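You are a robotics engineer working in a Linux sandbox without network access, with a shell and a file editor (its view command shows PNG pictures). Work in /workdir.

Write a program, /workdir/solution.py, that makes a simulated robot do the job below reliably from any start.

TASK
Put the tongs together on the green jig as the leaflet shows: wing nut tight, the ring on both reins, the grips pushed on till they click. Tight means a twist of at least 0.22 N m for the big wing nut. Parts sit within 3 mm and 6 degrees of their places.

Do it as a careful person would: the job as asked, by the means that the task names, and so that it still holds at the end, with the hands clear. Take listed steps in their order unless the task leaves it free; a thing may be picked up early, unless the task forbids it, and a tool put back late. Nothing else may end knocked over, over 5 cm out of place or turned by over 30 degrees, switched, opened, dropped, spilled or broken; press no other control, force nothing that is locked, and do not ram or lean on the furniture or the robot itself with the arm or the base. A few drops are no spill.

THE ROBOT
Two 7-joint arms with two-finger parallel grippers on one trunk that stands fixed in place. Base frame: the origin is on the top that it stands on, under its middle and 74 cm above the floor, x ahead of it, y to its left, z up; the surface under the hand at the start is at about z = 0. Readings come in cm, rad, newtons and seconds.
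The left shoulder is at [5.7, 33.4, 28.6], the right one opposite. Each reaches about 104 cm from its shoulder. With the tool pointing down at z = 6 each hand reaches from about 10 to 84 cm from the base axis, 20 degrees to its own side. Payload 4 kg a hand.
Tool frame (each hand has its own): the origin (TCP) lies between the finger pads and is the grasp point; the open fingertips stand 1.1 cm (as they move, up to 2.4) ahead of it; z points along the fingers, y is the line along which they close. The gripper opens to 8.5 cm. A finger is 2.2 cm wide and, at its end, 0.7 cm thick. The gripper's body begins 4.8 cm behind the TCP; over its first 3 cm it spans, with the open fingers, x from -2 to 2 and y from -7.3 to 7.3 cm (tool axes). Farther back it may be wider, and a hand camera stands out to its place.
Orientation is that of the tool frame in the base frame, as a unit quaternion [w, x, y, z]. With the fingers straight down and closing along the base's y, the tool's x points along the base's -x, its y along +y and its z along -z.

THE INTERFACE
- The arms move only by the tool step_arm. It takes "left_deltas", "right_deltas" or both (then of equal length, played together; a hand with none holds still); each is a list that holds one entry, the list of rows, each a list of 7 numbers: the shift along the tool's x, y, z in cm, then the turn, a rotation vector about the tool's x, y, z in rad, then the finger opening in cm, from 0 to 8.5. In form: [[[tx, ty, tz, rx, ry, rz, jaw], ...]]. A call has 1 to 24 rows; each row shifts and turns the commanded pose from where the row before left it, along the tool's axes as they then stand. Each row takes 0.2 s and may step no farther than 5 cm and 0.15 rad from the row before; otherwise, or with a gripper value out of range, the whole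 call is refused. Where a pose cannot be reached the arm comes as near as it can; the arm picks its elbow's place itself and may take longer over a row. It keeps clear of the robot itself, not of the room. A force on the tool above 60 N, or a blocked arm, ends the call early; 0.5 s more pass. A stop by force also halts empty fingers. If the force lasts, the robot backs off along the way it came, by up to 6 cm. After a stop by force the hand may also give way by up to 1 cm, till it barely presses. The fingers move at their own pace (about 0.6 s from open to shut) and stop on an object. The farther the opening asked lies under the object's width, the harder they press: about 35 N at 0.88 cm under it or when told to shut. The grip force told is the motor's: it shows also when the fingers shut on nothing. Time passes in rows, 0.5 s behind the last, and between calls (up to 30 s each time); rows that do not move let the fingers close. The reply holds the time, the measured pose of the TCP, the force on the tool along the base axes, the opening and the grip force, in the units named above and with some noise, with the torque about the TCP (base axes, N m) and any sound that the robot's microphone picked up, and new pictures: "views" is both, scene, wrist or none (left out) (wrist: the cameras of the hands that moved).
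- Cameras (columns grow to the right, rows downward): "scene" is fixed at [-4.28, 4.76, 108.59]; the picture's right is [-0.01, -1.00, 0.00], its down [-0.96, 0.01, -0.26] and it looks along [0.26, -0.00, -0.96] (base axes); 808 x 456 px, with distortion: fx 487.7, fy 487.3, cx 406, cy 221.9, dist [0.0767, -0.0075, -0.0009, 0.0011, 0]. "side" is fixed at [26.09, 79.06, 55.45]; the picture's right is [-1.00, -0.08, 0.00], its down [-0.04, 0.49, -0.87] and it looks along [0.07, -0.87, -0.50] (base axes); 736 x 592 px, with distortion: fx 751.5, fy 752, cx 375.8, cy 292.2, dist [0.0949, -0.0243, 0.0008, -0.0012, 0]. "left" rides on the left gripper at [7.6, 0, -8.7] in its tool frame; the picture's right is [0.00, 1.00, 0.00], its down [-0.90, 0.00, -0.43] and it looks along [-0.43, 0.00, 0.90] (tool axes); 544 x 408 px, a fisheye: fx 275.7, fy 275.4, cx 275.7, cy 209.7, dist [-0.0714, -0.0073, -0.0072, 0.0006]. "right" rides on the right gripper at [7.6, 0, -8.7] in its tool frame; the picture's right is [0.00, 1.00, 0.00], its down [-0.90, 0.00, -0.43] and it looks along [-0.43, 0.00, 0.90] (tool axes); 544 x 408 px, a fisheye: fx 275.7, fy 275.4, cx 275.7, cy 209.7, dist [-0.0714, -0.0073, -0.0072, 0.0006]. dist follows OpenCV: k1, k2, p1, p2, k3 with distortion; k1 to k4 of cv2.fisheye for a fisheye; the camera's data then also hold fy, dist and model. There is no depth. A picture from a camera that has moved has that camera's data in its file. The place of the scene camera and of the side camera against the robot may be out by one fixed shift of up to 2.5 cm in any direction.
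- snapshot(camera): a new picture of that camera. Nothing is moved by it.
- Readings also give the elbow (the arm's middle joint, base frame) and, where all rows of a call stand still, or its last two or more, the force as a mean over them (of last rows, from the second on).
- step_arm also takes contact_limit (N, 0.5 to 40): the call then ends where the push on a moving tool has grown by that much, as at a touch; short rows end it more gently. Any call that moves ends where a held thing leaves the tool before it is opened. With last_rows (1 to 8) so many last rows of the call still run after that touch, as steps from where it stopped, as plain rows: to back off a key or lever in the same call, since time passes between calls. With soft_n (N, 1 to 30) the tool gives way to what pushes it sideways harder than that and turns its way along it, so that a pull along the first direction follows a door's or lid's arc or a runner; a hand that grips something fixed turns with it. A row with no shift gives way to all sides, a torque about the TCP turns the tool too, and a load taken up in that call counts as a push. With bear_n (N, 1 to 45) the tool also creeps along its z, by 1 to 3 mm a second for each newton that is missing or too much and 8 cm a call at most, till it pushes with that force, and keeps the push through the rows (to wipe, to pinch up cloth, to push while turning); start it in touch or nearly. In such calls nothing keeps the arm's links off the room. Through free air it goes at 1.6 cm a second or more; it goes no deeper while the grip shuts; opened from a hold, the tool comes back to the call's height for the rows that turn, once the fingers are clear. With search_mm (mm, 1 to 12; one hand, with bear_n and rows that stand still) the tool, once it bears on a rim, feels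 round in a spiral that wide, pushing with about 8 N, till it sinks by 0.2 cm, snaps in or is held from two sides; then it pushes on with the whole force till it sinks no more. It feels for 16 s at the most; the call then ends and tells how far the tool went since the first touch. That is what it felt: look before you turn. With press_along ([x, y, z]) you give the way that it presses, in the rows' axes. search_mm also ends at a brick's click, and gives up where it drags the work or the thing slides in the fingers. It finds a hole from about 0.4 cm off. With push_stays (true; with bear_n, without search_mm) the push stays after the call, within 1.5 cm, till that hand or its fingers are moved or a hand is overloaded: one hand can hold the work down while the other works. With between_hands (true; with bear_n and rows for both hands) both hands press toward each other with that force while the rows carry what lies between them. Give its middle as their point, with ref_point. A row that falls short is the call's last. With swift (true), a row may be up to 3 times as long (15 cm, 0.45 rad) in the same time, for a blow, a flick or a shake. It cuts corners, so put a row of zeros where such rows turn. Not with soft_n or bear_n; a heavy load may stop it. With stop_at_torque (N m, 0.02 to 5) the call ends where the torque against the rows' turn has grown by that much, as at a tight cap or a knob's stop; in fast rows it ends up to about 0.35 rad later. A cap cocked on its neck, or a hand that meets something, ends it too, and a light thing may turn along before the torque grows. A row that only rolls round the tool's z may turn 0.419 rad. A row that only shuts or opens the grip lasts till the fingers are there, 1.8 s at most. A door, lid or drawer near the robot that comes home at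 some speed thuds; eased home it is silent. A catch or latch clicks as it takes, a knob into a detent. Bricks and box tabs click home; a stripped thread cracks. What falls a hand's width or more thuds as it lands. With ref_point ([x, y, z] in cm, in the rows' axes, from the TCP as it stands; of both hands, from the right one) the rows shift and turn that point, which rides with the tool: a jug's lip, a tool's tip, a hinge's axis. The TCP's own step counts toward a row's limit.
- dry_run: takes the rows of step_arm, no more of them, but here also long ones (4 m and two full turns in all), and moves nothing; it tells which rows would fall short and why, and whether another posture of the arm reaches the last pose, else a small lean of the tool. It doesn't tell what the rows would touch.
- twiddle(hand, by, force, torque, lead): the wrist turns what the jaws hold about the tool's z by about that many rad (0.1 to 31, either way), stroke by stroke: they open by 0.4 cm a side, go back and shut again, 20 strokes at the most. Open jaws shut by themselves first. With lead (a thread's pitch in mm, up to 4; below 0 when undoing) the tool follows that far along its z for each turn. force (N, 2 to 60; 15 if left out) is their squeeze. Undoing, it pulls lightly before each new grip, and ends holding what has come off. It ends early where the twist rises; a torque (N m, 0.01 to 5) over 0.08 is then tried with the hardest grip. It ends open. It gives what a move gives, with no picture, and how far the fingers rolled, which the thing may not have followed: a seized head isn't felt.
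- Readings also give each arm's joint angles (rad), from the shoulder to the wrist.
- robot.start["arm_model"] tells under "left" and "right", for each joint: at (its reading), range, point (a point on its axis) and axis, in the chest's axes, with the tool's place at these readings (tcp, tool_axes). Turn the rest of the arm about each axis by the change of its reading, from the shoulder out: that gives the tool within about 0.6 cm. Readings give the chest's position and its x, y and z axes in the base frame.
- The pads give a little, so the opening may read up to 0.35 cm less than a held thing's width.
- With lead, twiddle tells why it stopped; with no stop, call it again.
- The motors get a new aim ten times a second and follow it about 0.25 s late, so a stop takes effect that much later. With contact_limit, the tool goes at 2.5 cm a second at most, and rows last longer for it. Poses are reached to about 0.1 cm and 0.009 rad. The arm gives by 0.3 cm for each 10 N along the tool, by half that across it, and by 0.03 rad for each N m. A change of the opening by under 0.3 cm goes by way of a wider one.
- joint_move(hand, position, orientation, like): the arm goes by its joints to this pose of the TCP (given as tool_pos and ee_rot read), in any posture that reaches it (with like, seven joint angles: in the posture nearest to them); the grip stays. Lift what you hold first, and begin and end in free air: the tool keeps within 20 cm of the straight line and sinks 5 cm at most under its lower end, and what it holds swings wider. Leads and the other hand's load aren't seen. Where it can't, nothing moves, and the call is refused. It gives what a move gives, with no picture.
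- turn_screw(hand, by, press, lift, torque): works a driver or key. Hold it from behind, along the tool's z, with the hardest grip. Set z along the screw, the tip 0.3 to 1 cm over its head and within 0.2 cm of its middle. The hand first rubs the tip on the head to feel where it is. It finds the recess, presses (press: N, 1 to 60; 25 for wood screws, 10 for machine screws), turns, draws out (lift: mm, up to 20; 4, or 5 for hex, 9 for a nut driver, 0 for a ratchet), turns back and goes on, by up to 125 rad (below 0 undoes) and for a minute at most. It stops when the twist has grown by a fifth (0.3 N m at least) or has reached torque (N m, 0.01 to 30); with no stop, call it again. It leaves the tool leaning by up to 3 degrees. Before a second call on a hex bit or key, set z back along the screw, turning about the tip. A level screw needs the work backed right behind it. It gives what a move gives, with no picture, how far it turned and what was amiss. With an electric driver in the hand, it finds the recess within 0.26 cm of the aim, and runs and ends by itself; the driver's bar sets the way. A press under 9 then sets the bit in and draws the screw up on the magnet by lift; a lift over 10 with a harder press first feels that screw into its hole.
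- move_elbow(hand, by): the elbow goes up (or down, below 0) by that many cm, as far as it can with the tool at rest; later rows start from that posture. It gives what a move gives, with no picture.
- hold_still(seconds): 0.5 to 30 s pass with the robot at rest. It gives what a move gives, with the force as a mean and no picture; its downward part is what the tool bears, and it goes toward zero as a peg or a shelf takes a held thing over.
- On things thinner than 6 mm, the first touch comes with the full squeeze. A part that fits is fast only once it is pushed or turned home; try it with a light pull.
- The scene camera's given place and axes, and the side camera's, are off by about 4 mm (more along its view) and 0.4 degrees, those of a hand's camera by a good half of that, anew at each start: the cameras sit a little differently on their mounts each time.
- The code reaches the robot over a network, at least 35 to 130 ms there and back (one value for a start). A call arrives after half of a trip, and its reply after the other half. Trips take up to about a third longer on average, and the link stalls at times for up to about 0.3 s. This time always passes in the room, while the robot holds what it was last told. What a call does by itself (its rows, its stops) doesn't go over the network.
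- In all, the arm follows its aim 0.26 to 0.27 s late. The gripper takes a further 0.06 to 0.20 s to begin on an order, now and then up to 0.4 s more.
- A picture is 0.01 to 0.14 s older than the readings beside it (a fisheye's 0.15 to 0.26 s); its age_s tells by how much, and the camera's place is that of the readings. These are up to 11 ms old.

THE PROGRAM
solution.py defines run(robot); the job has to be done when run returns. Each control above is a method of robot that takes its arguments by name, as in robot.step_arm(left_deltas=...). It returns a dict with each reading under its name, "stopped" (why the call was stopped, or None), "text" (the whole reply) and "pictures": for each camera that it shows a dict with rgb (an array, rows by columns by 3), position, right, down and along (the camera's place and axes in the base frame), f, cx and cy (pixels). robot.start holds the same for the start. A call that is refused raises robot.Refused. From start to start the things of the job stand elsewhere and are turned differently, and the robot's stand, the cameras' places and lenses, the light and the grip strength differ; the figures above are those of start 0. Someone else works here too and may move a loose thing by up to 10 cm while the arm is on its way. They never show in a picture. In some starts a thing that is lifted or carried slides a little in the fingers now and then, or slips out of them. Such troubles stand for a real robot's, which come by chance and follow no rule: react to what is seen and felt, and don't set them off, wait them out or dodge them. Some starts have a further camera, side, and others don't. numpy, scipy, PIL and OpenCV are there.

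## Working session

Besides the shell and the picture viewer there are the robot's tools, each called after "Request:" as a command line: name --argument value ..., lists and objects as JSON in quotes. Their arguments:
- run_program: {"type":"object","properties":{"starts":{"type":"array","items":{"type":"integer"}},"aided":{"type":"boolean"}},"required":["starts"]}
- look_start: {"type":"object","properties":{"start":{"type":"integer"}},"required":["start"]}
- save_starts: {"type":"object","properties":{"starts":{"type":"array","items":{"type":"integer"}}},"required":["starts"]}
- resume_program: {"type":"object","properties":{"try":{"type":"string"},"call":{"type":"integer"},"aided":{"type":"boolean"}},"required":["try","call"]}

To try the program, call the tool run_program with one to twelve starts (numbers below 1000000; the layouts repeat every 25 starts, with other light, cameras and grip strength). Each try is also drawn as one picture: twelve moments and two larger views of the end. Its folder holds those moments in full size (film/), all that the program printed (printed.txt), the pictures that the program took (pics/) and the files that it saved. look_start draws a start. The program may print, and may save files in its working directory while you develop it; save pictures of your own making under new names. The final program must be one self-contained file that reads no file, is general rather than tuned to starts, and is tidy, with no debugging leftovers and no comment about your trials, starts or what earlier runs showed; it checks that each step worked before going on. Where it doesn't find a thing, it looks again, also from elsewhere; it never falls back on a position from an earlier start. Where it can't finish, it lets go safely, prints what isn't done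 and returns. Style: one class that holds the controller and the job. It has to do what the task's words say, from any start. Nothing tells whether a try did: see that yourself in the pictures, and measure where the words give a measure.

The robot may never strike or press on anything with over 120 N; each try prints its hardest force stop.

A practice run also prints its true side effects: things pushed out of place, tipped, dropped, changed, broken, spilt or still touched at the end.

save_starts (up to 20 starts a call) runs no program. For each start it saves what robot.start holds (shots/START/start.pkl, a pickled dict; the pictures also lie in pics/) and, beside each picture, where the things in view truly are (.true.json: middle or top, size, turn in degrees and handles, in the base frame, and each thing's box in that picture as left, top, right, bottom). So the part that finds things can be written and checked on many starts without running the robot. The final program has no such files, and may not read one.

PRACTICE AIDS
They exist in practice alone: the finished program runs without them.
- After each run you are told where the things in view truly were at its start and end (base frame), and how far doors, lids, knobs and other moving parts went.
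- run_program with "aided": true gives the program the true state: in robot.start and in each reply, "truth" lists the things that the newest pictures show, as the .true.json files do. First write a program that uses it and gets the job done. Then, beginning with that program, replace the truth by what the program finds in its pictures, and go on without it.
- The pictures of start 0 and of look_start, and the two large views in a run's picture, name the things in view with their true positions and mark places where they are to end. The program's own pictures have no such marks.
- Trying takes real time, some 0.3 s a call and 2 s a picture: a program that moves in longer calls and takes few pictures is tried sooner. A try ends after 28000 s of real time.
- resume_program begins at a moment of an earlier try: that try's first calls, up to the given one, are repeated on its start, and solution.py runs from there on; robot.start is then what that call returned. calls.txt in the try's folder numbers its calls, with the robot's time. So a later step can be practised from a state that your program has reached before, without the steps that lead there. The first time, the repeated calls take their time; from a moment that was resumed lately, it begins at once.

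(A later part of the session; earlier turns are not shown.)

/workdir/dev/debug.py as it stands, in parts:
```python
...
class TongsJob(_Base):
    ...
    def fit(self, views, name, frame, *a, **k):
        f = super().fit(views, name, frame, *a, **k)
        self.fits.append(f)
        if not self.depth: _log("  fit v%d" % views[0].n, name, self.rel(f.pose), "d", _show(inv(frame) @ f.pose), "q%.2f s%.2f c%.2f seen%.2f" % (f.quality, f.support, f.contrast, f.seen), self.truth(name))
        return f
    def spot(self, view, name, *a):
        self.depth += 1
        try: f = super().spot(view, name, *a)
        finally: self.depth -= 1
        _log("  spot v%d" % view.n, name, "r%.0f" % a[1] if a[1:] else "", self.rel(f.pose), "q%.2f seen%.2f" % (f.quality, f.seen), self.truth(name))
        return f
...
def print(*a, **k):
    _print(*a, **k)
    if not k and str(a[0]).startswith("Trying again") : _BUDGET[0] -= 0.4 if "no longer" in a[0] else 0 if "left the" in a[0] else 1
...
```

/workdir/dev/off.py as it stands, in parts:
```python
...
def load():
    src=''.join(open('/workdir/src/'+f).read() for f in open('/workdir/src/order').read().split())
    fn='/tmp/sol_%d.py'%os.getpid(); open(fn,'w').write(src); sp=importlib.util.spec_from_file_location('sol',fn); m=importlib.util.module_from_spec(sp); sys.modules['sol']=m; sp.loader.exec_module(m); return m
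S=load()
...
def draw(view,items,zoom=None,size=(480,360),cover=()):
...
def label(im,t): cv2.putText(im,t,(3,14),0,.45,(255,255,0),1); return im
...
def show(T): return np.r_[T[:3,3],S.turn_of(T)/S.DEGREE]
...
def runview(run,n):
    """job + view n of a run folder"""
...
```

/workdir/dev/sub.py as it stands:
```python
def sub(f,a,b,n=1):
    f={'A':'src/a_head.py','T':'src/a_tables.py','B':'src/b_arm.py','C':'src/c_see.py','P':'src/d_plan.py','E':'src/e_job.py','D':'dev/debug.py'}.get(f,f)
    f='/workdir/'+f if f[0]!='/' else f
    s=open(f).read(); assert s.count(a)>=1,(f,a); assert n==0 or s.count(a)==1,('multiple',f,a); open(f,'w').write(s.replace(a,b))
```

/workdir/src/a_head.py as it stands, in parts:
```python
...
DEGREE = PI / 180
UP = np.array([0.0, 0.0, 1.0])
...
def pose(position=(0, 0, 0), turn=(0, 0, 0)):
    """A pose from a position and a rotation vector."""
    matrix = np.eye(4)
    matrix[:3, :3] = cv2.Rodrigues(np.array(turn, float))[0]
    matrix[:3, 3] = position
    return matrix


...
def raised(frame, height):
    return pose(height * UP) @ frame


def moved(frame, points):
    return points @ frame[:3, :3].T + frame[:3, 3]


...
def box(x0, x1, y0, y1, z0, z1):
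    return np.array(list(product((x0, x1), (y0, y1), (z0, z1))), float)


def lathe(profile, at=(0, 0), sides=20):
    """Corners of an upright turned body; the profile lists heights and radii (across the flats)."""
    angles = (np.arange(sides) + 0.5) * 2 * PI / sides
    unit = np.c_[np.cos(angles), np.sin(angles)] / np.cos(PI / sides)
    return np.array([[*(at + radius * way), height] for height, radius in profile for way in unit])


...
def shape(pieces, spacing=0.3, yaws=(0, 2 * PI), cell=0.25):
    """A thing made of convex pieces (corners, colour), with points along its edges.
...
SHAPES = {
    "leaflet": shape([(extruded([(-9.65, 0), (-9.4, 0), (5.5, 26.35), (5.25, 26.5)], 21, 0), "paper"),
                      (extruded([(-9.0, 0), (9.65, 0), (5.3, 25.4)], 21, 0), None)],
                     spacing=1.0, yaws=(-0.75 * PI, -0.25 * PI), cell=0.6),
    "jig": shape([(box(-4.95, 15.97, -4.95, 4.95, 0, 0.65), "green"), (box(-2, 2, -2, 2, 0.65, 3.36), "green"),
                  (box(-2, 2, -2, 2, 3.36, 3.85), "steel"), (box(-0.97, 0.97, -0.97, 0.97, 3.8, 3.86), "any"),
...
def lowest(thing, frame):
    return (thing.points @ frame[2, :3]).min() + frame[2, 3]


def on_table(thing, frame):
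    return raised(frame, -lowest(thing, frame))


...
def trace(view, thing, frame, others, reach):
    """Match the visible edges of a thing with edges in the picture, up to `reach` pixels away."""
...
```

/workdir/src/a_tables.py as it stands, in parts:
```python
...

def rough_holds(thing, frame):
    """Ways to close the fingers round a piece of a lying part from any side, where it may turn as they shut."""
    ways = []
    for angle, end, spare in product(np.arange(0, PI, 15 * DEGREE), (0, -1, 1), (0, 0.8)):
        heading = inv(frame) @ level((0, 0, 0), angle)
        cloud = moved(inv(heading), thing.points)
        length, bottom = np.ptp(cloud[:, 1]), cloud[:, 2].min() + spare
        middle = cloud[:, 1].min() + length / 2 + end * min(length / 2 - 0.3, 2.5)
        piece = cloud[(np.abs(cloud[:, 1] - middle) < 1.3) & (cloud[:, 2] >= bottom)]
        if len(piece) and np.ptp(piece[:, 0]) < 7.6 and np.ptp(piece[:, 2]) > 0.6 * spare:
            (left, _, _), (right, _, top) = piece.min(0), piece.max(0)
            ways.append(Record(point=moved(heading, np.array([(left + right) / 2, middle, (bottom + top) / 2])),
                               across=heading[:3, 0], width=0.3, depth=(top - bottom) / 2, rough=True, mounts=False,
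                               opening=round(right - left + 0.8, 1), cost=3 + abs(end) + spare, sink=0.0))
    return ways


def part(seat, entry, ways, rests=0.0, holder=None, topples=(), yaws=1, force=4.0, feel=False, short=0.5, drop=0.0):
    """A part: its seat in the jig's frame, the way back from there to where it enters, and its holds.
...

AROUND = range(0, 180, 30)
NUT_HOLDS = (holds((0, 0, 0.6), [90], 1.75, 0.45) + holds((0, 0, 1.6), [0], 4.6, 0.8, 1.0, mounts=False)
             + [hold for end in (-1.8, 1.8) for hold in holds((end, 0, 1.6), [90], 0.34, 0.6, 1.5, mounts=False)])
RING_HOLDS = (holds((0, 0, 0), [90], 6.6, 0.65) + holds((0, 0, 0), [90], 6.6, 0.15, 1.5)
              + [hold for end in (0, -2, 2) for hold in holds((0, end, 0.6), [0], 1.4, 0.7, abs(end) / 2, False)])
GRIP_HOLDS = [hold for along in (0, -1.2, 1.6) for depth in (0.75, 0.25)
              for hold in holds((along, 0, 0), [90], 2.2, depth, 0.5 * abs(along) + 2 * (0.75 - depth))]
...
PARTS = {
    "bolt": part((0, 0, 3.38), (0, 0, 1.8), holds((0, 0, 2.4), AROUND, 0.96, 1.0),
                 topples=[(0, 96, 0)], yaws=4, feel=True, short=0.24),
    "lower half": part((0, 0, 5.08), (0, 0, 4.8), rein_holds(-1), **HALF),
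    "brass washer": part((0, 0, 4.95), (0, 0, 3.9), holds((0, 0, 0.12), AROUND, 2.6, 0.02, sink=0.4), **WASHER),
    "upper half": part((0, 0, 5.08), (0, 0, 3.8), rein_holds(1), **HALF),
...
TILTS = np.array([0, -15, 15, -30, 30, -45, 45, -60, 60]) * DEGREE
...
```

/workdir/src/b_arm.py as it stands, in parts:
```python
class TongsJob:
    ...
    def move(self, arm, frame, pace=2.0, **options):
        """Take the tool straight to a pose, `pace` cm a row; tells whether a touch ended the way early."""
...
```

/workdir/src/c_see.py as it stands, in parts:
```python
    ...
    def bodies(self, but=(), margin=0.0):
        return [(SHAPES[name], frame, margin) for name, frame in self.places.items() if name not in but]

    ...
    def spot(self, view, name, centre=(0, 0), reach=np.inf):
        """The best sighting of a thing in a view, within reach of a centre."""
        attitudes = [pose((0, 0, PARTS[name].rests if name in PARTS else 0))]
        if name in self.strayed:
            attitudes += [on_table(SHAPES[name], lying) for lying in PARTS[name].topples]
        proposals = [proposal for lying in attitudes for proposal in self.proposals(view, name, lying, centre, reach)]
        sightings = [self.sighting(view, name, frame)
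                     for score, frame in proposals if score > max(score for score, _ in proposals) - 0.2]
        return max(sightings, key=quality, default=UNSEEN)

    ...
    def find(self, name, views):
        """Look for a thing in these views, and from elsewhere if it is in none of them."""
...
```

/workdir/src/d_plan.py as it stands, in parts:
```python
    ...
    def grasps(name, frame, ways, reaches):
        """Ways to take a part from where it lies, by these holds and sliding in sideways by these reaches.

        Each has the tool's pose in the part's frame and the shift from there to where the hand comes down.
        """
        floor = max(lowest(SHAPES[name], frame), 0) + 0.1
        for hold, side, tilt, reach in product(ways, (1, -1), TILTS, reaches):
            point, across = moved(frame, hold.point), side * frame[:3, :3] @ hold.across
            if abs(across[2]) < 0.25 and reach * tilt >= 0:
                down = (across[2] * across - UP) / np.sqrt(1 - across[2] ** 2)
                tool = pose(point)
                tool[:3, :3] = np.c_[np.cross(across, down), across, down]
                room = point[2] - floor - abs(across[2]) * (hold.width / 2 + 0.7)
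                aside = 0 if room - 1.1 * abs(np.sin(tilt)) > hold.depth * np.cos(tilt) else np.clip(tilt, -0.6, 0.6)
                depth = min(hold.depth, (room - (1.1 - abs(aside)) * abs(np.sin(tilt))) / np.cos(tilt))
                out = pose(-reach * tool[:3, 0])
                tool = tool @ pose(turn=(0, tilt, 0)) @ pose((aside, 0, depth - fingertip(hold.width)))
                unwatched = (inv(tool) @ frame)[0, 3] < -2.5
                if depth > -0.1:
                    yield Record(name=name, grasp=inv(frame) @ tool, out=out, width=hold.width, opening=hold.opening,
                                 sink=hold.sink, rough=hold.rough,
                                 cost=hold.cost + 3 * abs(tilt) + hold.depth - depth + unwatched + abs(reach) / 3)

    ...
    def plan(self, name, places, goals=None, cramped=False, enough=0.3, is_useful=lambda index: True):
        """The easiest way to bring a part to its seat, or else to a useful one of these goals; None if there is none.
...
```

```bash
cd /workdir; sed -n '514,560p' runs/045_start54/log.txt | grep -v "   #" | cut -c1-190 | head -24; export PYTHONPATH=dev:$PYTHONPATH; python3 - <<'EOF'
from off import *
import re
L=open('runs/045_start54/log.txt').read().split('\n')[514:600]
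vs=sorted({int(m) for l in L for m in re.findall(r' v(\d+) ',l)})[:6]; ims=[]
for n in vs:
    j,v=runview('045_start54',n); ims.append(label(cv2.resize(draw(v,[('upper half',j.places['upper half'])]),(544,408)),str(n)))
cv2.imwrite('/tmp/a.png',np.vstack([np.hstack(ims[:3]),np.hstack(ims[3:6])]))
EOF
```

```text
LAID upper half [0.84 -8.02 2.58|-0.1 -0.2 -4.8]
SETBACK RuntimeError('the upper half has left the fingers (laid down)')
STEP mount upper half call 230 t 970 real 1292 cpu 264
  fit v76 upper half [-0.00 0.13 5.12|0.6 -2.3 -2.2] d [-0.00 0.13 0.04|0.6 -2.3 -2.2] q0.18 s0.25 c0.01 seen0.84 T[ 8.1  -0.68  5.1 ] y12 t90 T[ 8.91 -6.58  2.4 ] y96 t80
  fit v77 upper half [0.03 0.21 5.03|-0.0 1.9 -0.8] d [0.03 0.21 -0.05|-0.0 1.9 -0.8] q0.17 s0.23 c0.03 seen0.77 T[ 8.1  -0.68  5.1 ] y12 t90 T[ 8.91 -6.58  2.4 ] y96 t80
  fit v78 upper half [-0.06 0.28 5.09|0.1 2.2 -1.0] d [-0.06 0.28 0.01|0.1 2.2 -1.0] q0.21 s0.29 c0.04 seen0.60 T[ 8.1  -0.68  5.1 ] y12 t90 T[ 8.91 -6.58  2.4 ] y96 t80
  fit v79 upper half [-0.03 0.21 5.22|-0.4 -0.7 -2.4] d [-0.03 0.21 0.14|-0.4 -0.7 -2.4] q0.17 s0.23 c0.01 seen0.83 T[ 8.1  -0.68  5.1 ] y12 t90 T[ 8.91 -6.58  2.4 ] y96 t80
  fit v80 upper half [-0.14 -5.06 6.43|10.7 -2.3 -6.4] d [0.17 0.09 0.54|10.9 -2.1 -1.7] q0.14 s0.22 c-0.05 seen0.88 T[ 8.1  -0.68  5.1 ] y12 t90 T[ 8.91 -6.58  2.4 ] y96 t80
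  fit v80 upper half [-0.40 -5.38 6.96|-10.8 2.6 1.4] d [-0.06 -0.25 1.07|-10.7 2.8 6.1] q0.33 s0.37 c0.23 seen0.88 T[ 8.1  -0.68  5.1 ] y12 t90 T[ 8.91 -6.58  2.4 ] y96 t80
  spot v80 upper half r2 [-0.28 -5.13 2.51|176.4 -4.2 4.5] q0.35 seen0.89 T[ 8.1  -0.68  5.1 ] y12 t90 T[ 8.91 -6.58  2.4 ] y96 t80
  spot v80 upper half r13 [-8.94 -9.27 0.59|0.7 -1.1 3.2] q0.42 seen0.86 T[ 8.1  -0.68  5.1 ] y12 t90 T[ 8.91 -6.58  2.4 ] y96 t80
  fit v81 upper half [-8.67 -9.23 0.31|-3.1 -8.1 2.7] d [0.26 0.02 -0.28|-3.8 -7.1 -0.4] q0.23 s0.23 c0.23 seen0.72 T[ 8.1  -0.68  5.1 ] y12 t90 T[ 8.91 -6.58  2.4 ] y96 t80
  fit v81 upper half [-8.81 -9.29 0.28|-8.0 -6.9 3.1] d [0.13 -0.04 -0.31|-8.7 -5.8 -0.0] q0.26 s0.27 c0.22 seen0.73 T[ 8.1  -0.68  5.1 ] y12 t90 T[ 8.91 -6.58  2.4 ] y96 t80
  spot v81 upper half r2 [-10.51 -9.90 1.18|-5.3 -9.0 4.2] q0.24 seen0.74 T[ 8.1  -0.68  5.1 ] y12 t90 T[ 8.91 -6.58  2.4 ] y96 t80
  spot v81 upper half r13 [-1.56 -7.09 2.89|-4.4 1.0 -10.8] q0.24 seen0.61 T[ 8.1  -0.68  5.1 ] y12 t90 T[ 8.91 -6.58  2.4 ] y96 t80
  fit v80 upper half [-0.33 -4.84 5.79|9.3 -1.3 -6.3] d [0.07 0.16 0.29|9.5 -1.1 -1.5] q0.09 s0.15 c-0.05 seen0.72 T[ 8.1  -0.68  5.1 ] y12 t90 T[ 8.91 -6.58  2.4 ] y96 t80
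  fit v80 upper half [-0.42 -5.17 5.86|2.9 1.4 0.8] d [0.01 -0.17 0.36|3.1 1.5 5.6] q0.20 s0.24 c0.12 seen0.73 T[ 8.1  -0.68  5.1 ] y12 t90 T[ 8.91 -6.58  2.4 ] y96 t80
  fit v80 upper half [-9.03 -9.20 0.06|-0.8 -2.7 3.0] d [-0.10 0.06 -0.53|-1.5 -1.6 -0.1] q0.32 s0.32 c0.31 seen0.80 T[ 8.1  -0.68  5.1 ] y12 t90 T[ 8.91 -6.58  2.4 ] y96 t80
  fit v80 upper half [-9.03 -9.21 0.08|-0.9 -2.6 3.0] d [-0.09 0.06 -0.51|-1.6 -1.6 -0.1] q0.32 s0.32 c0.31 seen0.80 T[ 8.1  -0.68  5.1 ] y12 t90 T[ 8.91 -6.58  2.4 ] y96 t80
  fit v80 upper half [-9.03 -9.20 0.06|-0.8 -2.7 3.0] d [-0.10 0.06 -0.53|-1.5 -1.6 -0.1] q0.32 s0.32 c0.31 seen0.80 T[ 8.1  -0.68  5.1 ] y12 t90 T[ 8.91 -6.58  2.4 ] y96 t80
  fit v80 upper half [-9.03 -9.21 0.08|-0.9 -2.6 3.0] d [-0.09 0.06 -0.51|-1.6 -1.6 -0.1] q0.32 s0.32 c0.31 seen0.80 T[ 8.1  -0.68  5.1 ] y12 t90 T[ 8.91 -6.58  2.4 ] y96 t80
  fit v80 upper half [-8.73 -9.25 0.97|0.0 -0.0 3.2] d [0.31 -0.06 -0.00|0.0 0.0 0.2] q0.30 s0.30 c0.31 seen0.79 T[ 8.1  -0.68  5.1 ] y12 t90 T[ 8.91 -6.58  2.4 ] y96 t80
  fit v82 upper half [-9.20 -8.75 0.87|22.0 1.5 1.4] d [-0.23 0.54 0.28|21.3 2.6 -1.8] q0.24 s0.26 c0.20 seen0.89 T[ 8.1  -0.68  5.1 ] y12 t90 T[ 8.91 -6.58  2.4 ] y96 t80
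  fit v82 upper half [-8.93 -9.26 0.77|-1.1 -3.3 2.9] d [0.02 0.01 0.18|-1.8 -2.2 -0.2] q0.23 s0.25 c0.19 seen0.87 T[ 8.1  -0.68  5.1 ] y12 t90 T[ 8.91 -6.58  2.4 ] y96 t80
```

View /tmp/a.png

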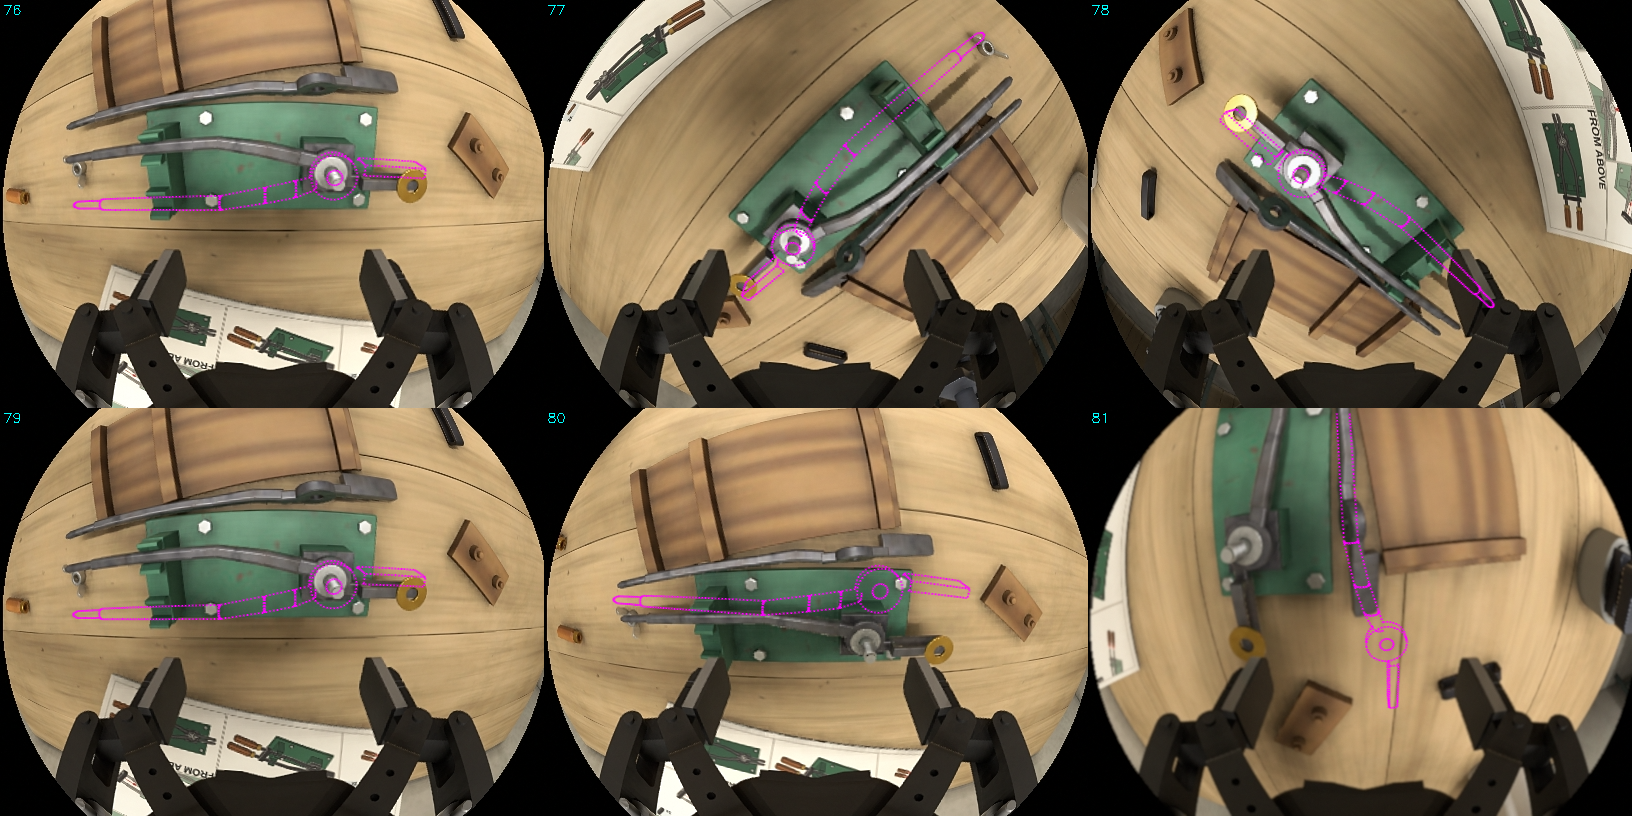

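```bash
cd /workdir; export PYTHONPATH=dev:$PYTHONPATH; python3 - <<'EOF'
from sub import sub
sub('A','''    sides = -np.sign(offsets) * (np.abs(np.abs(offsets) - 2.5) < 0.6) / 3
''','''    inside, outside = (rim @ share @ (np.abs(offsets - side) < 0.6) / (3 * rim.sum() + 1e-9) for side in (-2.5, 2.5))
''')
sub('A','''support=np.average(match, weights=weight), contrast=rim @ share @ sides / (rim.sum() + 1e-9))''',
 '''support=np.average(match, weights=weight), contrast=inside - outside, inside=inside)''')
EOF
cat > dev/inside.py <<'EOF'
from off import *
import re,glob,collections
from scipy.spatial.transform import Rotation
from multiprocessing import Pool
def one(f):
    run=f.split('/')[1]; out=[]; seen=set(); cache={}
    for l in open(f):
        m=re.match(r'  (?:fit|spot) v(\d+) ([a-z ]*?) (?:r\d+)? ?\[(.*?)\|(.*?)\].* q([-\d.]+) .*?(T.*)?$',l)
        if not m or float(m[5])<0.44 or m[2] in('jig','leaflet') or (m[1],m[2]) in seen: continue
        seen.add((m[1],m[2])); n=int(m[1])
        if n not in cache: cache={n:runview(run,n)}
        j,v=cache[n]; T=np.eye(4); T[:3,3]=list(map(float,m[3].split())); T[:3,:3]=Rotation.from_euler('xyz',list(map(float,m[4].split())),degrees=True).as_matrix()
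        th=S.SHAPES[m[2]]; c=S.moved(T,(th.low+th.high)/2); tr=[np.array(list(map(float,x.split()))) for x in re.findall(r'T\[(.*?)\]',l)]
        if tr and min(np.linalg.norm(c[:2]-t[:2]) for t in tr)>(1.5 if 'half' in m[2] else .6): continue
        t=S.trace(v,th,j.places['jig']@T,v.robot+j.bodies((m[2],'bolt' if m[2]=='shank' else ''),-.05),2.5)
        if t: out.append((m[2],t.inside,run,n,v.name,float(m[5])))
    return out
if __name__=='__main__':
    D=collections.defaultdict(list)
    for o in Pool(8).map(one,sorted(glob.glob('runs/04[34]*/log.txt'))):
        for x in o: D[x[0]].append(x[1:])
    for k,v in D.items():
        c=np.array([x[0] for x in v]); print(k,len(c),np.percentile(c,[0,1,5,25,50]).round(2),[(round(x[0],2),*x[1:]) for x in sorted(v)[:4]])
EOF
nproc; time python3 dev/inside.py
```

```text
2
lower half 103 [0.21 0.58 0.64 0.67 0.74] [(np.float64(0.21), '044_start50', 19, 'left', 0.5), (np.float64(0.58), '043_start51', 24, 'right', 0.6), (np.float64(0.6), '044_start37', 27, 'right', 0.6), (np.float64(0.62), '043_start26', 24, 'right', 0.61)]
upper half 126 [0.53 0.54 0.58 0.67 0.75] [(np.float64(0.53), '043_start57', 24, 'right', 0.55), (np.float64(0.54), '044_start50', 25, 'right', 0.57), (np.float64(0.56), '043_start30', 20, 'left', 0.63), (np.float64(0.57), '044_start36', 20, 'left', 0.61)]
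first grip 122 [0.65 0.68 0.75 0.82 0.88] [(np.float64(0.65), '044_start31', 12, 'scene', 0.91), (np.float64(0.67), '044_start34', 97, 'right', 0.75), (np.float64(0.71), '044_start31', 20, 'right', 0.79), (np.float64(0.75), '044_start28', 34, 'left', 0.84)]
second grip 128 [0.58 0.64 0.69 0.8  0.88] [(np.float64(0.58), '043_start13', 13, 'right', 0.58), (np.float64(0.63), '043_start13', 12, 'scene', 0.69), (np.float64(0.65), '044_start25', 12, 'scene', 0.85), (np.float64(0.67), '043_start58', 60, 'right', 0.84)]
peg board 104 [0.28 0.32 0.57 0.74 0.82] [(np.float64(0.28), '044_start28', 49, 'left', 0.45), (np.float64(0.31), '044_start35', 23, 'left', 0.55), (np.float64(0.45), '044_start38', 34, 'right', 0.67), (np.float64(0.54), '044_start27', 30, 'left', 0.54)]
brass washer 98 [0.43 0.79 0.89 0.91 0.96] [(np.float64(0.43), '044_start35', 15, 'left', 0.62), (np.float64(0.8), '044_start28', 30, 'right', 0.66), (np.float64(0.88), '044_start39', 33, 'left', 0.79), (np.float64(0.89), '043_start55', 29, 'left', 0.78)]
steel washer 128 [0.72 0.74 0.85 0.97 0.99] [(np.float64(0.72), '043_start30', 12, 'scene', 0.91), (np.float64(0.73), '044_start50', 12, 'scene', 0.9), (np.float64(0.75), '043_start10', 12, 'scene', 0.91), (np.float64(0.8), '044_start27', 30, 'left', 0.81)]
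ring 254 [0.19 0.23 0.44 0.67 0.8 ] [(np.float64(0.19), '044_start34', 86, 'right', 0.57), (np.float64(0.2), '044_start34', 89, 'right', 0.55), (np.float64(0.22), '044_start34', 68, 'right', 0.63), (np.float64(0.24), '044_start34', 67, 'right', 0.68)]
bolt 78 [0.37 0.37 0.43 0.58 0.67] [(np.float64(0.37), '044_start50', 14, 'left', 0.64), (np.float64(0.38), '043_start55', 16, 'left', 0.69), (np.float64(0.39), '043_start11', 14, 'left', 0.64), (np.float64(0.39), '043_start30', 14, 'left', 0.62)]
wing nut 119 [0.29 0.3  0.4  0.55 0.65] [(np.float64(0.29), '044_start37', 18, 'right', 0.61), (np.float64(0.29), '043_start32', 12, 'scene', 0.7), (np.float64(0.33), '044_start35', 53, 'right', 0.66), (np.float64(0.35), '043_start32', 16, 'right', 0.59)]
shank 24 [0.71 0.71 0.74 0.81 0.82] [(np.float64(0.71), '043_start30', 19, 'left', 0.63), (np.float64(0.74), '044_start35', 32, 'left', 0.76), (np.float64(0.75), '043_start55', 19, 'left', 0.64), (np.float64(0.79), '043_start57', 23, 'right', 0.55)]
real	2m20.621s
user	4m24.171s
sys	0m3.333s
```

```bash
cd /workdir; export PYTHONPATH=dev:$PYTHONPATH; cp -r src /tmp/src_045; python3 - <<'EOF'
from sub import sub
sub('C','''        support, contrast, seen = np.mean([(t.support, t.contrast, t.seen) for _, t in traces], axis=0)
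        return Record(pose=placed, quality=0.7 * support + 0.3 * contrast, support=support, contrast=contrast, seen=seen)
''','''        support, inside, outside, seen = np.mean([(t.support, t.inside, t.outside, t.seen) for _, t in traces], axis=0)
        merit = (0.7 * support + 0.3 * (inside - outside)) * min(0.5 + inside / 0.3, 1)
        return Record(pose=placed, quality=merit, seen=seen)
''')
sub('C','''Record(pose=frame, quality=0.0, support=0.0, contrast=0.0, seen=0.0)''','''Record(pose=frame, quality=0.0, seen=0.0)''')
sub('A','''contrast=inside - outside, inside=inside)''','''inside=inside, outside=outside)''')
sub('D','''"q%.2f s%.2f c%.2f seen%.2f" % (f.quality, f.support, f.contrast, f.seen)''','''"q%.2f seen%.2f" % (f.quality, f.seen)''')
sub('A','''from functools import lru_cache
''','''from dataclasses import dataclass
from functools import lru_cache
''')
EOF
grep -n "sink" src/*.py | cut -c1-150; sed -n 1,8p src/a_tables.py; tail -5 src/a_head.py
```

```text
src/a_tables.py:1:def holds(point, angles, width, depth, cost=0.0, mounts=True, sink=0.0):
src/a_tables.py:5:    The fingers `sink` so much farther unless they touch what the part lies on.
src/a_tables.py:8:                   opening=round(width + margin, 1), cost=cost + extra, mounts=mounts, sink=sink, rough=False)
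src/a_tables.py:25:                               opening=round(right - left + 0.8, 1), cost=3 + abs(end) + spare, sink=0.0))
src/a_tables.py:63:    "brass washer": part((0, 0, 4.95), (0, 0, 3.9), holds((0, 0, 0.12), AROUND, 2.6, 0.02, sink=0.4), **WASHER),
src/a_tables.py:65:    "steel washer": part((0, 0, 6.05), (0, 0, 2.8), holds((0, 0, 0.12), AROUND, 2.34, 0.02, sink=0.4), **WASHER),
src/d_plan.py:40:                                 sink=hold.sink, rough=hold.rough,
src/e_job.py:30:        elif load.sink:
src/e_job.py:31:            self.move(arm, tool @ pose(load.sink * UP), pace=0.08, contact_limit=2.5)
def holds(point, angles, width, depth, cost=0.0, mounts=True, sink=0.0):
    """Ways to grip a part at a point, closing along these angles, the fingertips `depth` past the point.

    A hold that `mounts` is good enough to put the part in its seat; the others only serve to move it.
    The fingers `sink` so much farther unless they touch what the part lies on.
    """
    return [Record(point=np.array(point), across=np.array([np.cos(angle), np.sin(angle), 0]), width=width, depth=depth,
                   opening=round(width + margin, 1), cost=cost + extra, mounts=mounts, sink=sink, rough=False)
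    return Record(points=local, pixels=pixels + shift[:, None] * across, across=across, seen=len(index) / expected,
                  weight=np.sqrt(weight) * np.clip((peaks[best] - 0.04) / 0.16, 0, 1),
                  support=np.average(match, weights=weight), inside=inside, outside=outside)
```

```bash
cd /workdir; export PYTHONPATH=dev:$PYTHONPATH; python3 - <<'EOF'
from sub import sub
sub('A','from dataclasses import dataclass\n','from collections import namedtuple\n')
s=open('src/a_tables.py').read()
a=s.index('def holds('); b=s.index('def rough_holds')
s=s[:a]+'''# ---------------------------------------------------------------------------------------------- parts

# A way to grip a part: the fingers close `across` it at a `point`, with their tips `depth` past that point.
# A hold that `mounts` is good enough to put the part in its seat; the others only serve to move it.
# In a `rough` one the part may turn as the fingers shut. The tips may have to reach `under` the part.
# A part too flat for the rounded fingertips is pinched by the pads' corners, with the hand tilted by `pinch`.
Hold = namedtuple("Hold", "point across width depth opening cost mounts rough under pinch",
                  defaults=(True, False, 0.0, 0.0))


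def holds(point, angles, width, depth, cost=0.0, **style):
    """Ways to grip a part at a point, closing along these angles (in degrees)."""
    return [Hold(np.array(point), np.array([np.cos(angle), np.sin(angle), 0]), width, depth, round(width + margin, 1),
                 cost + extra, **style)
            for angle in np.multiply(angles, DEGREE) for margin, extra in ((1.5, 0), (0.8, 0.7))]


'''+s[b:]
open('src/a_tables.py','w').write(s)
sub('T','''            ways.append(Record(point=moved(heading, np.array([(left + right) / 2, middle, (bottom + top) / 2])),
                               across=heading[:3, 0], width=0.3, depth=(top - bottom) / 2, rough=True, mounts=False,
                               opening=round(right - left + 0.8, 1), cost=3 + abs(end) + spare, sink=0.0))
''','''            point = moved(heading, np.array([(left + right) / 2, middle, (bottom + top) / 2]))
            ways.append(Hold(point, heading[:3, 0], 0.3, (top - bottom) / 2, round(right - left + 0.8, 1),
                             3 + abs(end) + spare, mounts=False, rough=True))
''')
sub('T','''AROUND = range(0, 180, 30)
''','''def washer_holds(width):
    pinches = [holds((0, 0, 0.4), AROUND, width, 0.15, cost, pinch=tilt * DEGREE)
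               for tilt, cost in ((52, 1.0), (35, 5.0), (-35, 5.5))]
    return sum(pinches, holds((0, 0, 0.12), AROUND, width, 0.42, under=0.9))


AROUND = range(0, 180, 30)
''')
sub('T','holds((0, 0, 0.12), AROUND, 2.6, 0.02, sink=0.4)','washer_holds(2.6)')
sub('T','holds((0, 0, 0.12), AROUND, 2.34, 0.02, sink=0.4)','washer_holds(2.34)')
sub('T','''              + [hold for end in (0, -2, 2) for hold in holds((0, end, 0.6), [0], 1.4, 0.7, abs(end) / 2, False)])''',
'''              + [hold for end in (0, -2, 2)
                 for hold in holds((0, end, 0.6), [0], 1.4, 0.7, abs(end) / 2, mounts=False)])''')
sub('P','''        floor = max(lowest(SHAPES[name], frame), 0) + 0.1
        for hold, side, tilt, reach in product(ways, (1, -1), TILTS, reaches):
''','''        underside = lowest(SHAPES[name], frame)
        leanings = [(hold, tilt) for hold in ways for tilt in ([hold.pinch] if hold.pinch else TILTS)]
        for (hold, tilt), side, reach in product(leanings, (1, -1), reaches):
''')
sub('P','''                room = point[2] - floor - abs(across[2]) * (hold.width / 2 + 0.7)
                aside = 0 if room - 1.1 * abs(np.sin(tilt)) > hold.depth * np.cos(tilt) else np.clip(tilt, -0.6, 0.6)
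''','''                room = point[2] - max(underside - hold.under, 0) - 0.1 - abs(across[2]) * (hold.width / 2 + 0.7)
                aside = np.clip(tilt, -0.6, 0.6) * (room < 1.1 * abs(np.sin(tilt)) + hold.depth * np.cos(tilt))
                aside = 1.25 * np.sign(tilt) if hold.pinch else aside
''')
sub('P','''                if depth > -0.1:
''','''                if depth > (hold.depth - 0.1 if hold.under else -0.1):
''')
sub('P','sink=hold.sink, rough=hold.rough,','pinch=hold.pinch, rough=hold.rough,')
sub('E','''        elif load.sink:
            self.move(arm, tool @ pose(load.sink * UP), pace=0.08, contact_limit=2.5)
''','''        elif load.pinch:
            self.move(arm, raised(tool, -0.9), pace=0.08, contact_limit=2.5)
''')
sub('C','''            attitudes += [on_table(SHAPES[name], lying) for lying in PARTS[name].topples]
''','''            attitudes += [on_table(SHAPES[name], lying) for lying in PARTS[name].topples]
            attitudes += [pose((0, 0, height)) for height in (3.9, 5.0, 6.1) if "washer" in name]
''')
EOF
cat dev/nominal.py | head -40
```

```text
import sys; sys.path.insert(0,'/workdir/dev')
from off import *
from multiprocessing import Pool
cv2.setNumThreads(1)
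L=pickle.load(open('/workdir/dev/layouts.pkl','rb'))
def one(n):
    j=job(shot(n)); j.places=dict(L[n]); out=[]; t=time.time()
    for a in j.arms.values(): a.aim=a.parking
    for name in ("wing nut", "ring", "first grip", "second grip"):
        if j.plan(name,j.foreseen(name),enough=20) is None:
            p=j.plan_detour(name,j.places); out.append('ASIDE:'+name+('' if p else ' FAIL'))
            if p: j.places[name]=p.goal
    for name in S.PARTS:
        p=j.plan(name,j.places)
        if not p:
            q=j.plan_detour(name,j.places); out.append('DETOUR'+('' if q else ' FAIL'))
            if q: j.places[name]=q.goal; p=j.plan(name,j.places)
        out.append('%s:%s%.1f'%(name.split()[0][:3],p.arm.side[0],p.cost) if p else name+' FAIL'); j.places[name]=p.goal if p else j.seats(name)[0]; j.mounted.add(name)
    print(n,' '.join(out),'%.0fs'%(time.time()-t),flush=True)
if __name__=='__main__':
    with Pool(2) as p: p.map(one,range(15),1)
```

```bash
cd /workdir; export PYTHONPATH=dev:$PYTHONPATH; python3 - <<'EOF'
from sub import sub
sub('C','(3.9, 5.0, 6.1)','(4.0, 5.5)')
EOF
python3 - <<'EOF'
from off import *
import re
for n in (39,40,41,42,46,50,65):
    j,v=runview('045_start54',n); t=time.time(); f=j.spot(v,'brass washer',*(() if v.name=='scene' else (j.places['brass washer'][:3,3],13)))
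    print(n,v.name,show(np.linalg.inv(j.places['jig'])@f.pose),'%.2f'%f.quality,'%.1fs'%(time.time()-t))
for s in (52,56,59,60,61):
    L=open(f'runs/045_start{s}/log.txt').read(); i=L.index('LAID brass'); k=min(x for x in (L.find('PICK',i),L.find('SETBACK',i+150)) if x>0)
    n=int(re.findall(r' v(\d+) ',L[i:k])[-1]); j,v=runview(f'045_start{s}',n)
    print(s,n,L[i:i+60].split('\n')[0],show(np.linalg.inv(j.places['jig'])@j.places['brass washer']))
    t=time.time(); p=j.plan('brass washer',j.places); print('   ',p and (p.arm.side,round(p.cost,1),p.load.pinch/S.DEGREE,p.load.opening),'%.0fs'%(time.time()-t))
EOF
python3 dev/nominal.py
```

```text
39 left [-6.39  0.2   6.6   2.59 -2.59 90.56] 0.91 1.2s
40 left [-6.22  0.41  6.24  3.3   2.46 87.85] 0.89 0.9s
41 left [-6.4   0.75  6.52 -1.43  1.77 91.84] 0.71 1.2s
42 scene [ 40.18 -13.13   4.    -1.13  -0.59  84.79] 0.60 2.7s
46 scene [ 40.19 -13.18   4.    -0.25   2.08  97.99] 0.62 2.4s
50 scene [ 40.18 -13.21   4.03  -0.02   1.75  97.48] 0.63 2.3s
65 left [-6.81  0.45  6.77 -2.06 -0.61 88.76] 0.77 0.7s
52 33 LAID brass washer [-19.30 4.58 0.25|0.0 0.3 67.7] [-19.41   4.39   0.35   4.53  -0.94  88.29]
    ('left', np.float64(1.0), 0.0, 4.1) 2s
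56 33 LAID brass washer [-17.41 -11.63 2.85|-0.2 0.1 87.9] [-16.5  -13.03   1.49   2.13   4.2   91.42]
    ('right', np.float64(1.3), 0.0, 4.1) 2s
59 33 LAID brass washer [-13.56 6.21 0.35|-0.1 0.0 47.1] [-13.61   6.11   0.48   5.13  -3.22  89.25]
    ('right', np.float64(0.7), 0.0, 4.1) 2s
60 33 LAID brass washer [-17.63 9.79 0.36|0.0 0.0 135.1] [-17.63   9.69   0.16   5.94   0.26  89.04]
    ('right', np.float64(7.1), 52.0, 4.1) 12s
61 37 LAID brass washer [-6.29 1.09 5.99|-0.2 0.1 76.2] [-7.29  3.64  0.2   4.91  3.17 90.73]
    ('left', np.float64(10.0), 52.0, 3.4) 3s
1 ASIDE:wing nut bol:r1.0 low:r1.4 bra:l1.4 upp:r2.3 ste:l1.3 win:r3.2 rin:r1.3 fir:r1.8 sec:r1.1 11s
2 bol:l1.1 low:r1.1 bra:l1.4 upp:r2.1 ste:l1.4 win:r3.1 rin:r2.6 fir:r4.9 sec:r1.3 10s
0 ASIDE:wing nut bol:r1.1 low:r1.1 bra:l1.4 upp:r2.1 ste:l0.9 win:r1.1 rin:r3.4 fir:r1.2 sec:r1.5 22s
3 ASIDE:wing nut bol:r1.1 low:r2.1 bra:r1.8 upp:r2.3 ste:r0.8 win:r1.5 rin:l2.3 fir:r3.2 sec:l1.8 13s
4 ASIDE:wing nut bol:l3.0 low:r1.4 bra:l1.1 upp:r2.1 ste:r0.9 win:r1.6 rin:r1.8 fir:r4.8 sec:r1.5 19s
5 bol:l4.5 low:r1.3 bra:l1.5 upp:r2.3 ste:l1.1 win:r1.9 rin:l1.4 fir:r1.2 sec:r1.1 10s
6 bol:l1.2 low:r1.2 bra:r1.2 upp:r2.1 ste:r0.8 win:r1.1 rin:l1.7 fir:r3.2 sec:r1.3 8s
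8 bol:r0.7 low:r1.2 bra:l1.7 upp:r2.2 ste:r0.9 win:r1.9 rin:r2.0 fir:r4.1 sec:r1.2 11s
9 bol:r0.7 low:r1.3 bra:l1.3 upp:r2.2 ste:l1.2 win:r1.2 rin:r1.4 fir:r4.6 sec:r1.2 14s
7 ASIDE:wing nut bol:r1.9 low:r6.1 bra:l1.2 upp:r2.2 ste:r1.2 win:r1.8 rin:r1.4 fir:r4.1 sec:r1.3 30s
10 bol:l1.2 low:r1.0 bra:l1.2 upp:r2.0 ste:l0.9 win:l1.8 rin:r1.8 fir:r1.2 sec:r1.1 7s
11 bol:r1.0 low:r1.2 bra:l1.2 upp:r2.2 ste:l0.8 win:l1.5 rin:l5.6 fir:r1.6 sec:r1.2 10s
13 ASIDE:wing nut bol:l1.6 low:r1.1 bra:r1.2 upp:r2.1 ste:r1.1 win:r1.8 rin:r1.2 fir:r5.6 sec:r1.6 25s
12 ASIDE:wing nut bol:r1.3 low:r1.4 bra:l1.5 upp:r2.3 ste:l1.0 win:r1.7 rin:r1.5 fir:r1.6 sec:r1.2 33s
14 ASIDE:ring bol:l1.3 low:r1.2 bra:r1.2 upp:r2.2 ste:r0.9 win:r1.6 rin:r1.1 fir:r4.5 sec:r1.3 16s
```

```bash
cd /workdir; export PYTHONPATH=dev:$PYTHONPATH; sed -n '/LAID brass/,/PICK brass/p' runs/045_start56/log.txt | grep -v "   #" | cut -c1-175 | tail -14;  python3 - <<'EOF'
from off import *
ims=[]
for n in (32,33,34):
    j,v=runview('045_start56',n); ims.append(label(draw(v,[('peg board',j.places['peg board'])],zoom=10),str(n)))
cv2.imwrite('/tmp/a.png',np.hstack(ims))
EOF
```

```text
  fit v32 brass washer [-18.45 -10.32 4.91|1.3 -1.3 90.6] d [0.41 -0.47 0.40|1.6 -1.3 2.7] q0.08 s0.13 c-0.05 seen0.88 T[-16.6  -13.03   1.3 ] y3 t0
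  fit v32 brass washer [-17.70 -10.24 4.73|-0.7 -5.8 88.4] d [0.51 -1.22 0.22|-0.5 -5.9 0.4] q0.16 s0.21 c0.05 seen0.87 T[-16.6  -13.03   1.3 ] y3 t0
  fit v32 brass washer [-16.59 -13.05 1.16|3.9 2.5 90.6] d [-0.01 0.07 -0.33|-0.1 1.2 -1.0] q0.84 s0.86 c0.80 seen0.85 T[-16.6  -13.03   1.3 ] y3 t0
  fit v32 brass washer [-16.59 -13.05 1.16|3.9 2.3 91.0] d [-0.01 0.07 -0.33|-0.1 1.0 -0.6] q0.84 s0.86 c0.80 seen0.85 T[-16.6  -13.03   1.3 ] y3 t0
  fit v32 brass washer [-16.59 -13.05 1.16|3.9 2.5 90.6] d [-0.01 0.07 -0.33|-0.1 1.2 -1.0] q0.84 s0.86 c0.80 seen0.85 T[-16.6  -13.03   1.3 ] y3 t0
  fit v32 brass washer [-16.59 -13.05 1.16|3.9 2.3 91.0] d [-0.01 0.07 -0.33|-0.1 1.0 -0.6] q0.84 s0.86 c0.80 seen0.85 T[-16.6  -13.03   1.3 ] y3 t0
  fit v32 brass washer [-16.80 -13.31 0.00|0.0 -0.0 94.4] d [-0.26 0.22 0.00|0.0 0.0 3.5] q0.44 s0.58 c0.13 seen0.28 T[-16.6  -13.03   1.3 ] y3 t0
  fit v33 peg board [-14.98 -11.00 0.00|0.0 0.0 -174.8] d [-0.03 0.27 0.00|0.0 0.0 0.3] q0.43 s0.54 c0.16 seen0.92 T[-15.   -10.73   1.4 ] y5 t0
  fit v33 peg board [-14.98 -11.00 0.00|0.0 0.0 -174.8] d [-0.03 0.27 0.00|0.0 0.0 0.3] q0.43 s0.54 c0.16 seen0.92 T[-15.   -10.73   1.4 ] y5 t0
  spot v33 peg board r2 [-14.96 -10.29 0.00|0.0 0.0 -169.0] q0.27 seen0.89 T[-15.   -10.73   1.4 ] y5 t0
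  spot v33 peg board r13 [-14.96 -10.29 0.00|0.0 0.0 -169.0] q0.27 seen0.89 T[-15.   -10.73   1.4 ] y5 t0
  fit v33 steel washer [-12.04 -10.49 2.20|0.0 0.0 89.6] d [-0.02 0.08 0.00|0.0 0.0 -0.0] q0.85 s0.80 c0.99 seen0.88 T[-12.   -10.42   2.3 ] y5 t0
  fit v33 steel washer [-12.04 -10.49 2.20|0.0 0.0 89.4] d [-0.02 0.08 0.00|0.0 0.0 -0.2] q0.85 s0.80 c0.99 seen0.88 T[-12.   -10.42   2.3 ] y5 t0
 PICK brass washer right cost 1.5 open 4.1 out [0. 0.]  grasp [0.05 0.08 2.48|0.0 -2.2 -120.0] goal [0.00 0.00 4.95|0.0 0.0 90.0]
```

View /tmp/a.png

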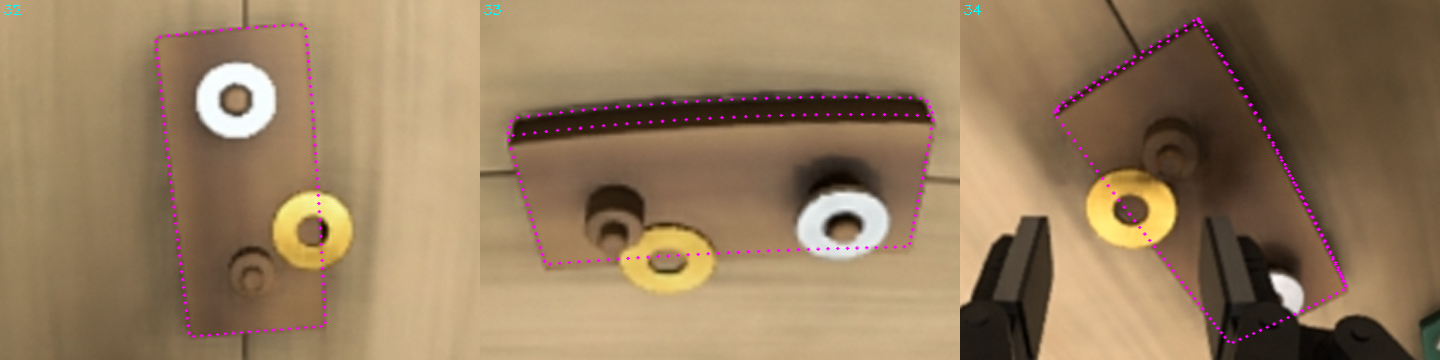

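```bash
cd /workdir; export PYTHONPATH=dev:$PYTHONPATH; python3 - <<'EOF'
from off import *
import re,glob,json
print([ (t['name'],t['size']) for t in json.load(open('shots/0/pics/000_scene.true.json'))['things']])
V=[]
for f in sorted(glob.glob('runs/044*/log.txt'))+['runs/045_start56/log.txt']:
    ns=sorted({int(m) for m in re.findall(r'  (?:fit|spot) v(\d+) peg board',open(f).read())})
    for n in ns[:4]:
        j,v=runview(f.split('/')[1],n)
        if 'peg board' in j.places: V.append((j,v))
print(len(V),sum(v.name=='scene' for j,v in V))
for a,b,h in [(5.5,2.5,.8),(5.5,2.5,1.0),(5.5,2.5,1.2),(5.4,2.4,1.2),(5.5,2.4,1.2),(5.4,2.5,1.2),(5.3,2.3,1.2),(5.5,2.5,1.4)]:
    S.SHAPES['peg board']=S.shape([(S.box(-a,a,-b,b,0,h),'brown')]+[(S.lathe([(h,0.7),(2.2,0.7)],(x,0),8),None) for x in (-3,3)],yaws=(0,np.pi))
    q=np.array([j.fit([v],'peg board',j.places['peg board']).quality for j,v in V]); print(a,b,h,q.mean().round(3),np.percentile(q,[0,10,50]))
EOF
```

```text
[('pivot bolt', [1.7, 1.7, 4.3]), ('grooved tong half', [2.0, 4.3, 31.3]), ('brass washer', [2.6, 2.6, 0.2]), ('grooved tong half', [2.0, 4.3, 31.3]), ('steel washer', [2.3, 2.3, 0.2]), ('rein ring', [1.4, 6.6, 2.0]), ('big wing nut', [4.7, 1.8, 2.2]), ('wooden grip', [2.2, 2.2, 8.5]), ('wooden grip', [2.2, 2.2, 8.5]), ('leaflet', [42.0, 19.3, 26.5]), ('tong rest', [25.0, 12.0, 2.2]), ('peg board', [11.0, 5.0, 2.8])]
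34 0
5.5 2.5 0.8 0.637 [0.16 0.49 0.66]
5.5 2.5 1.0 0.721 [0.13 0.6  0.75]
5.5 2.5 1.2 0.683 [0.25 0.55 0.73]
5.4 2.4 1.2 0.663 [0.25 0.54 0.71]
5.5 2.4 1.2 0.66 [0.24 0.55 0.7 ]
5.4 2.5 1.2 0.697 [0.27 0.58 0.73]
5.3 2.3 1.2 0.513 [0.24 0.35 0.54]
5.5 2.5 1.4 0.556 [0.17 0.46 0.55]
```

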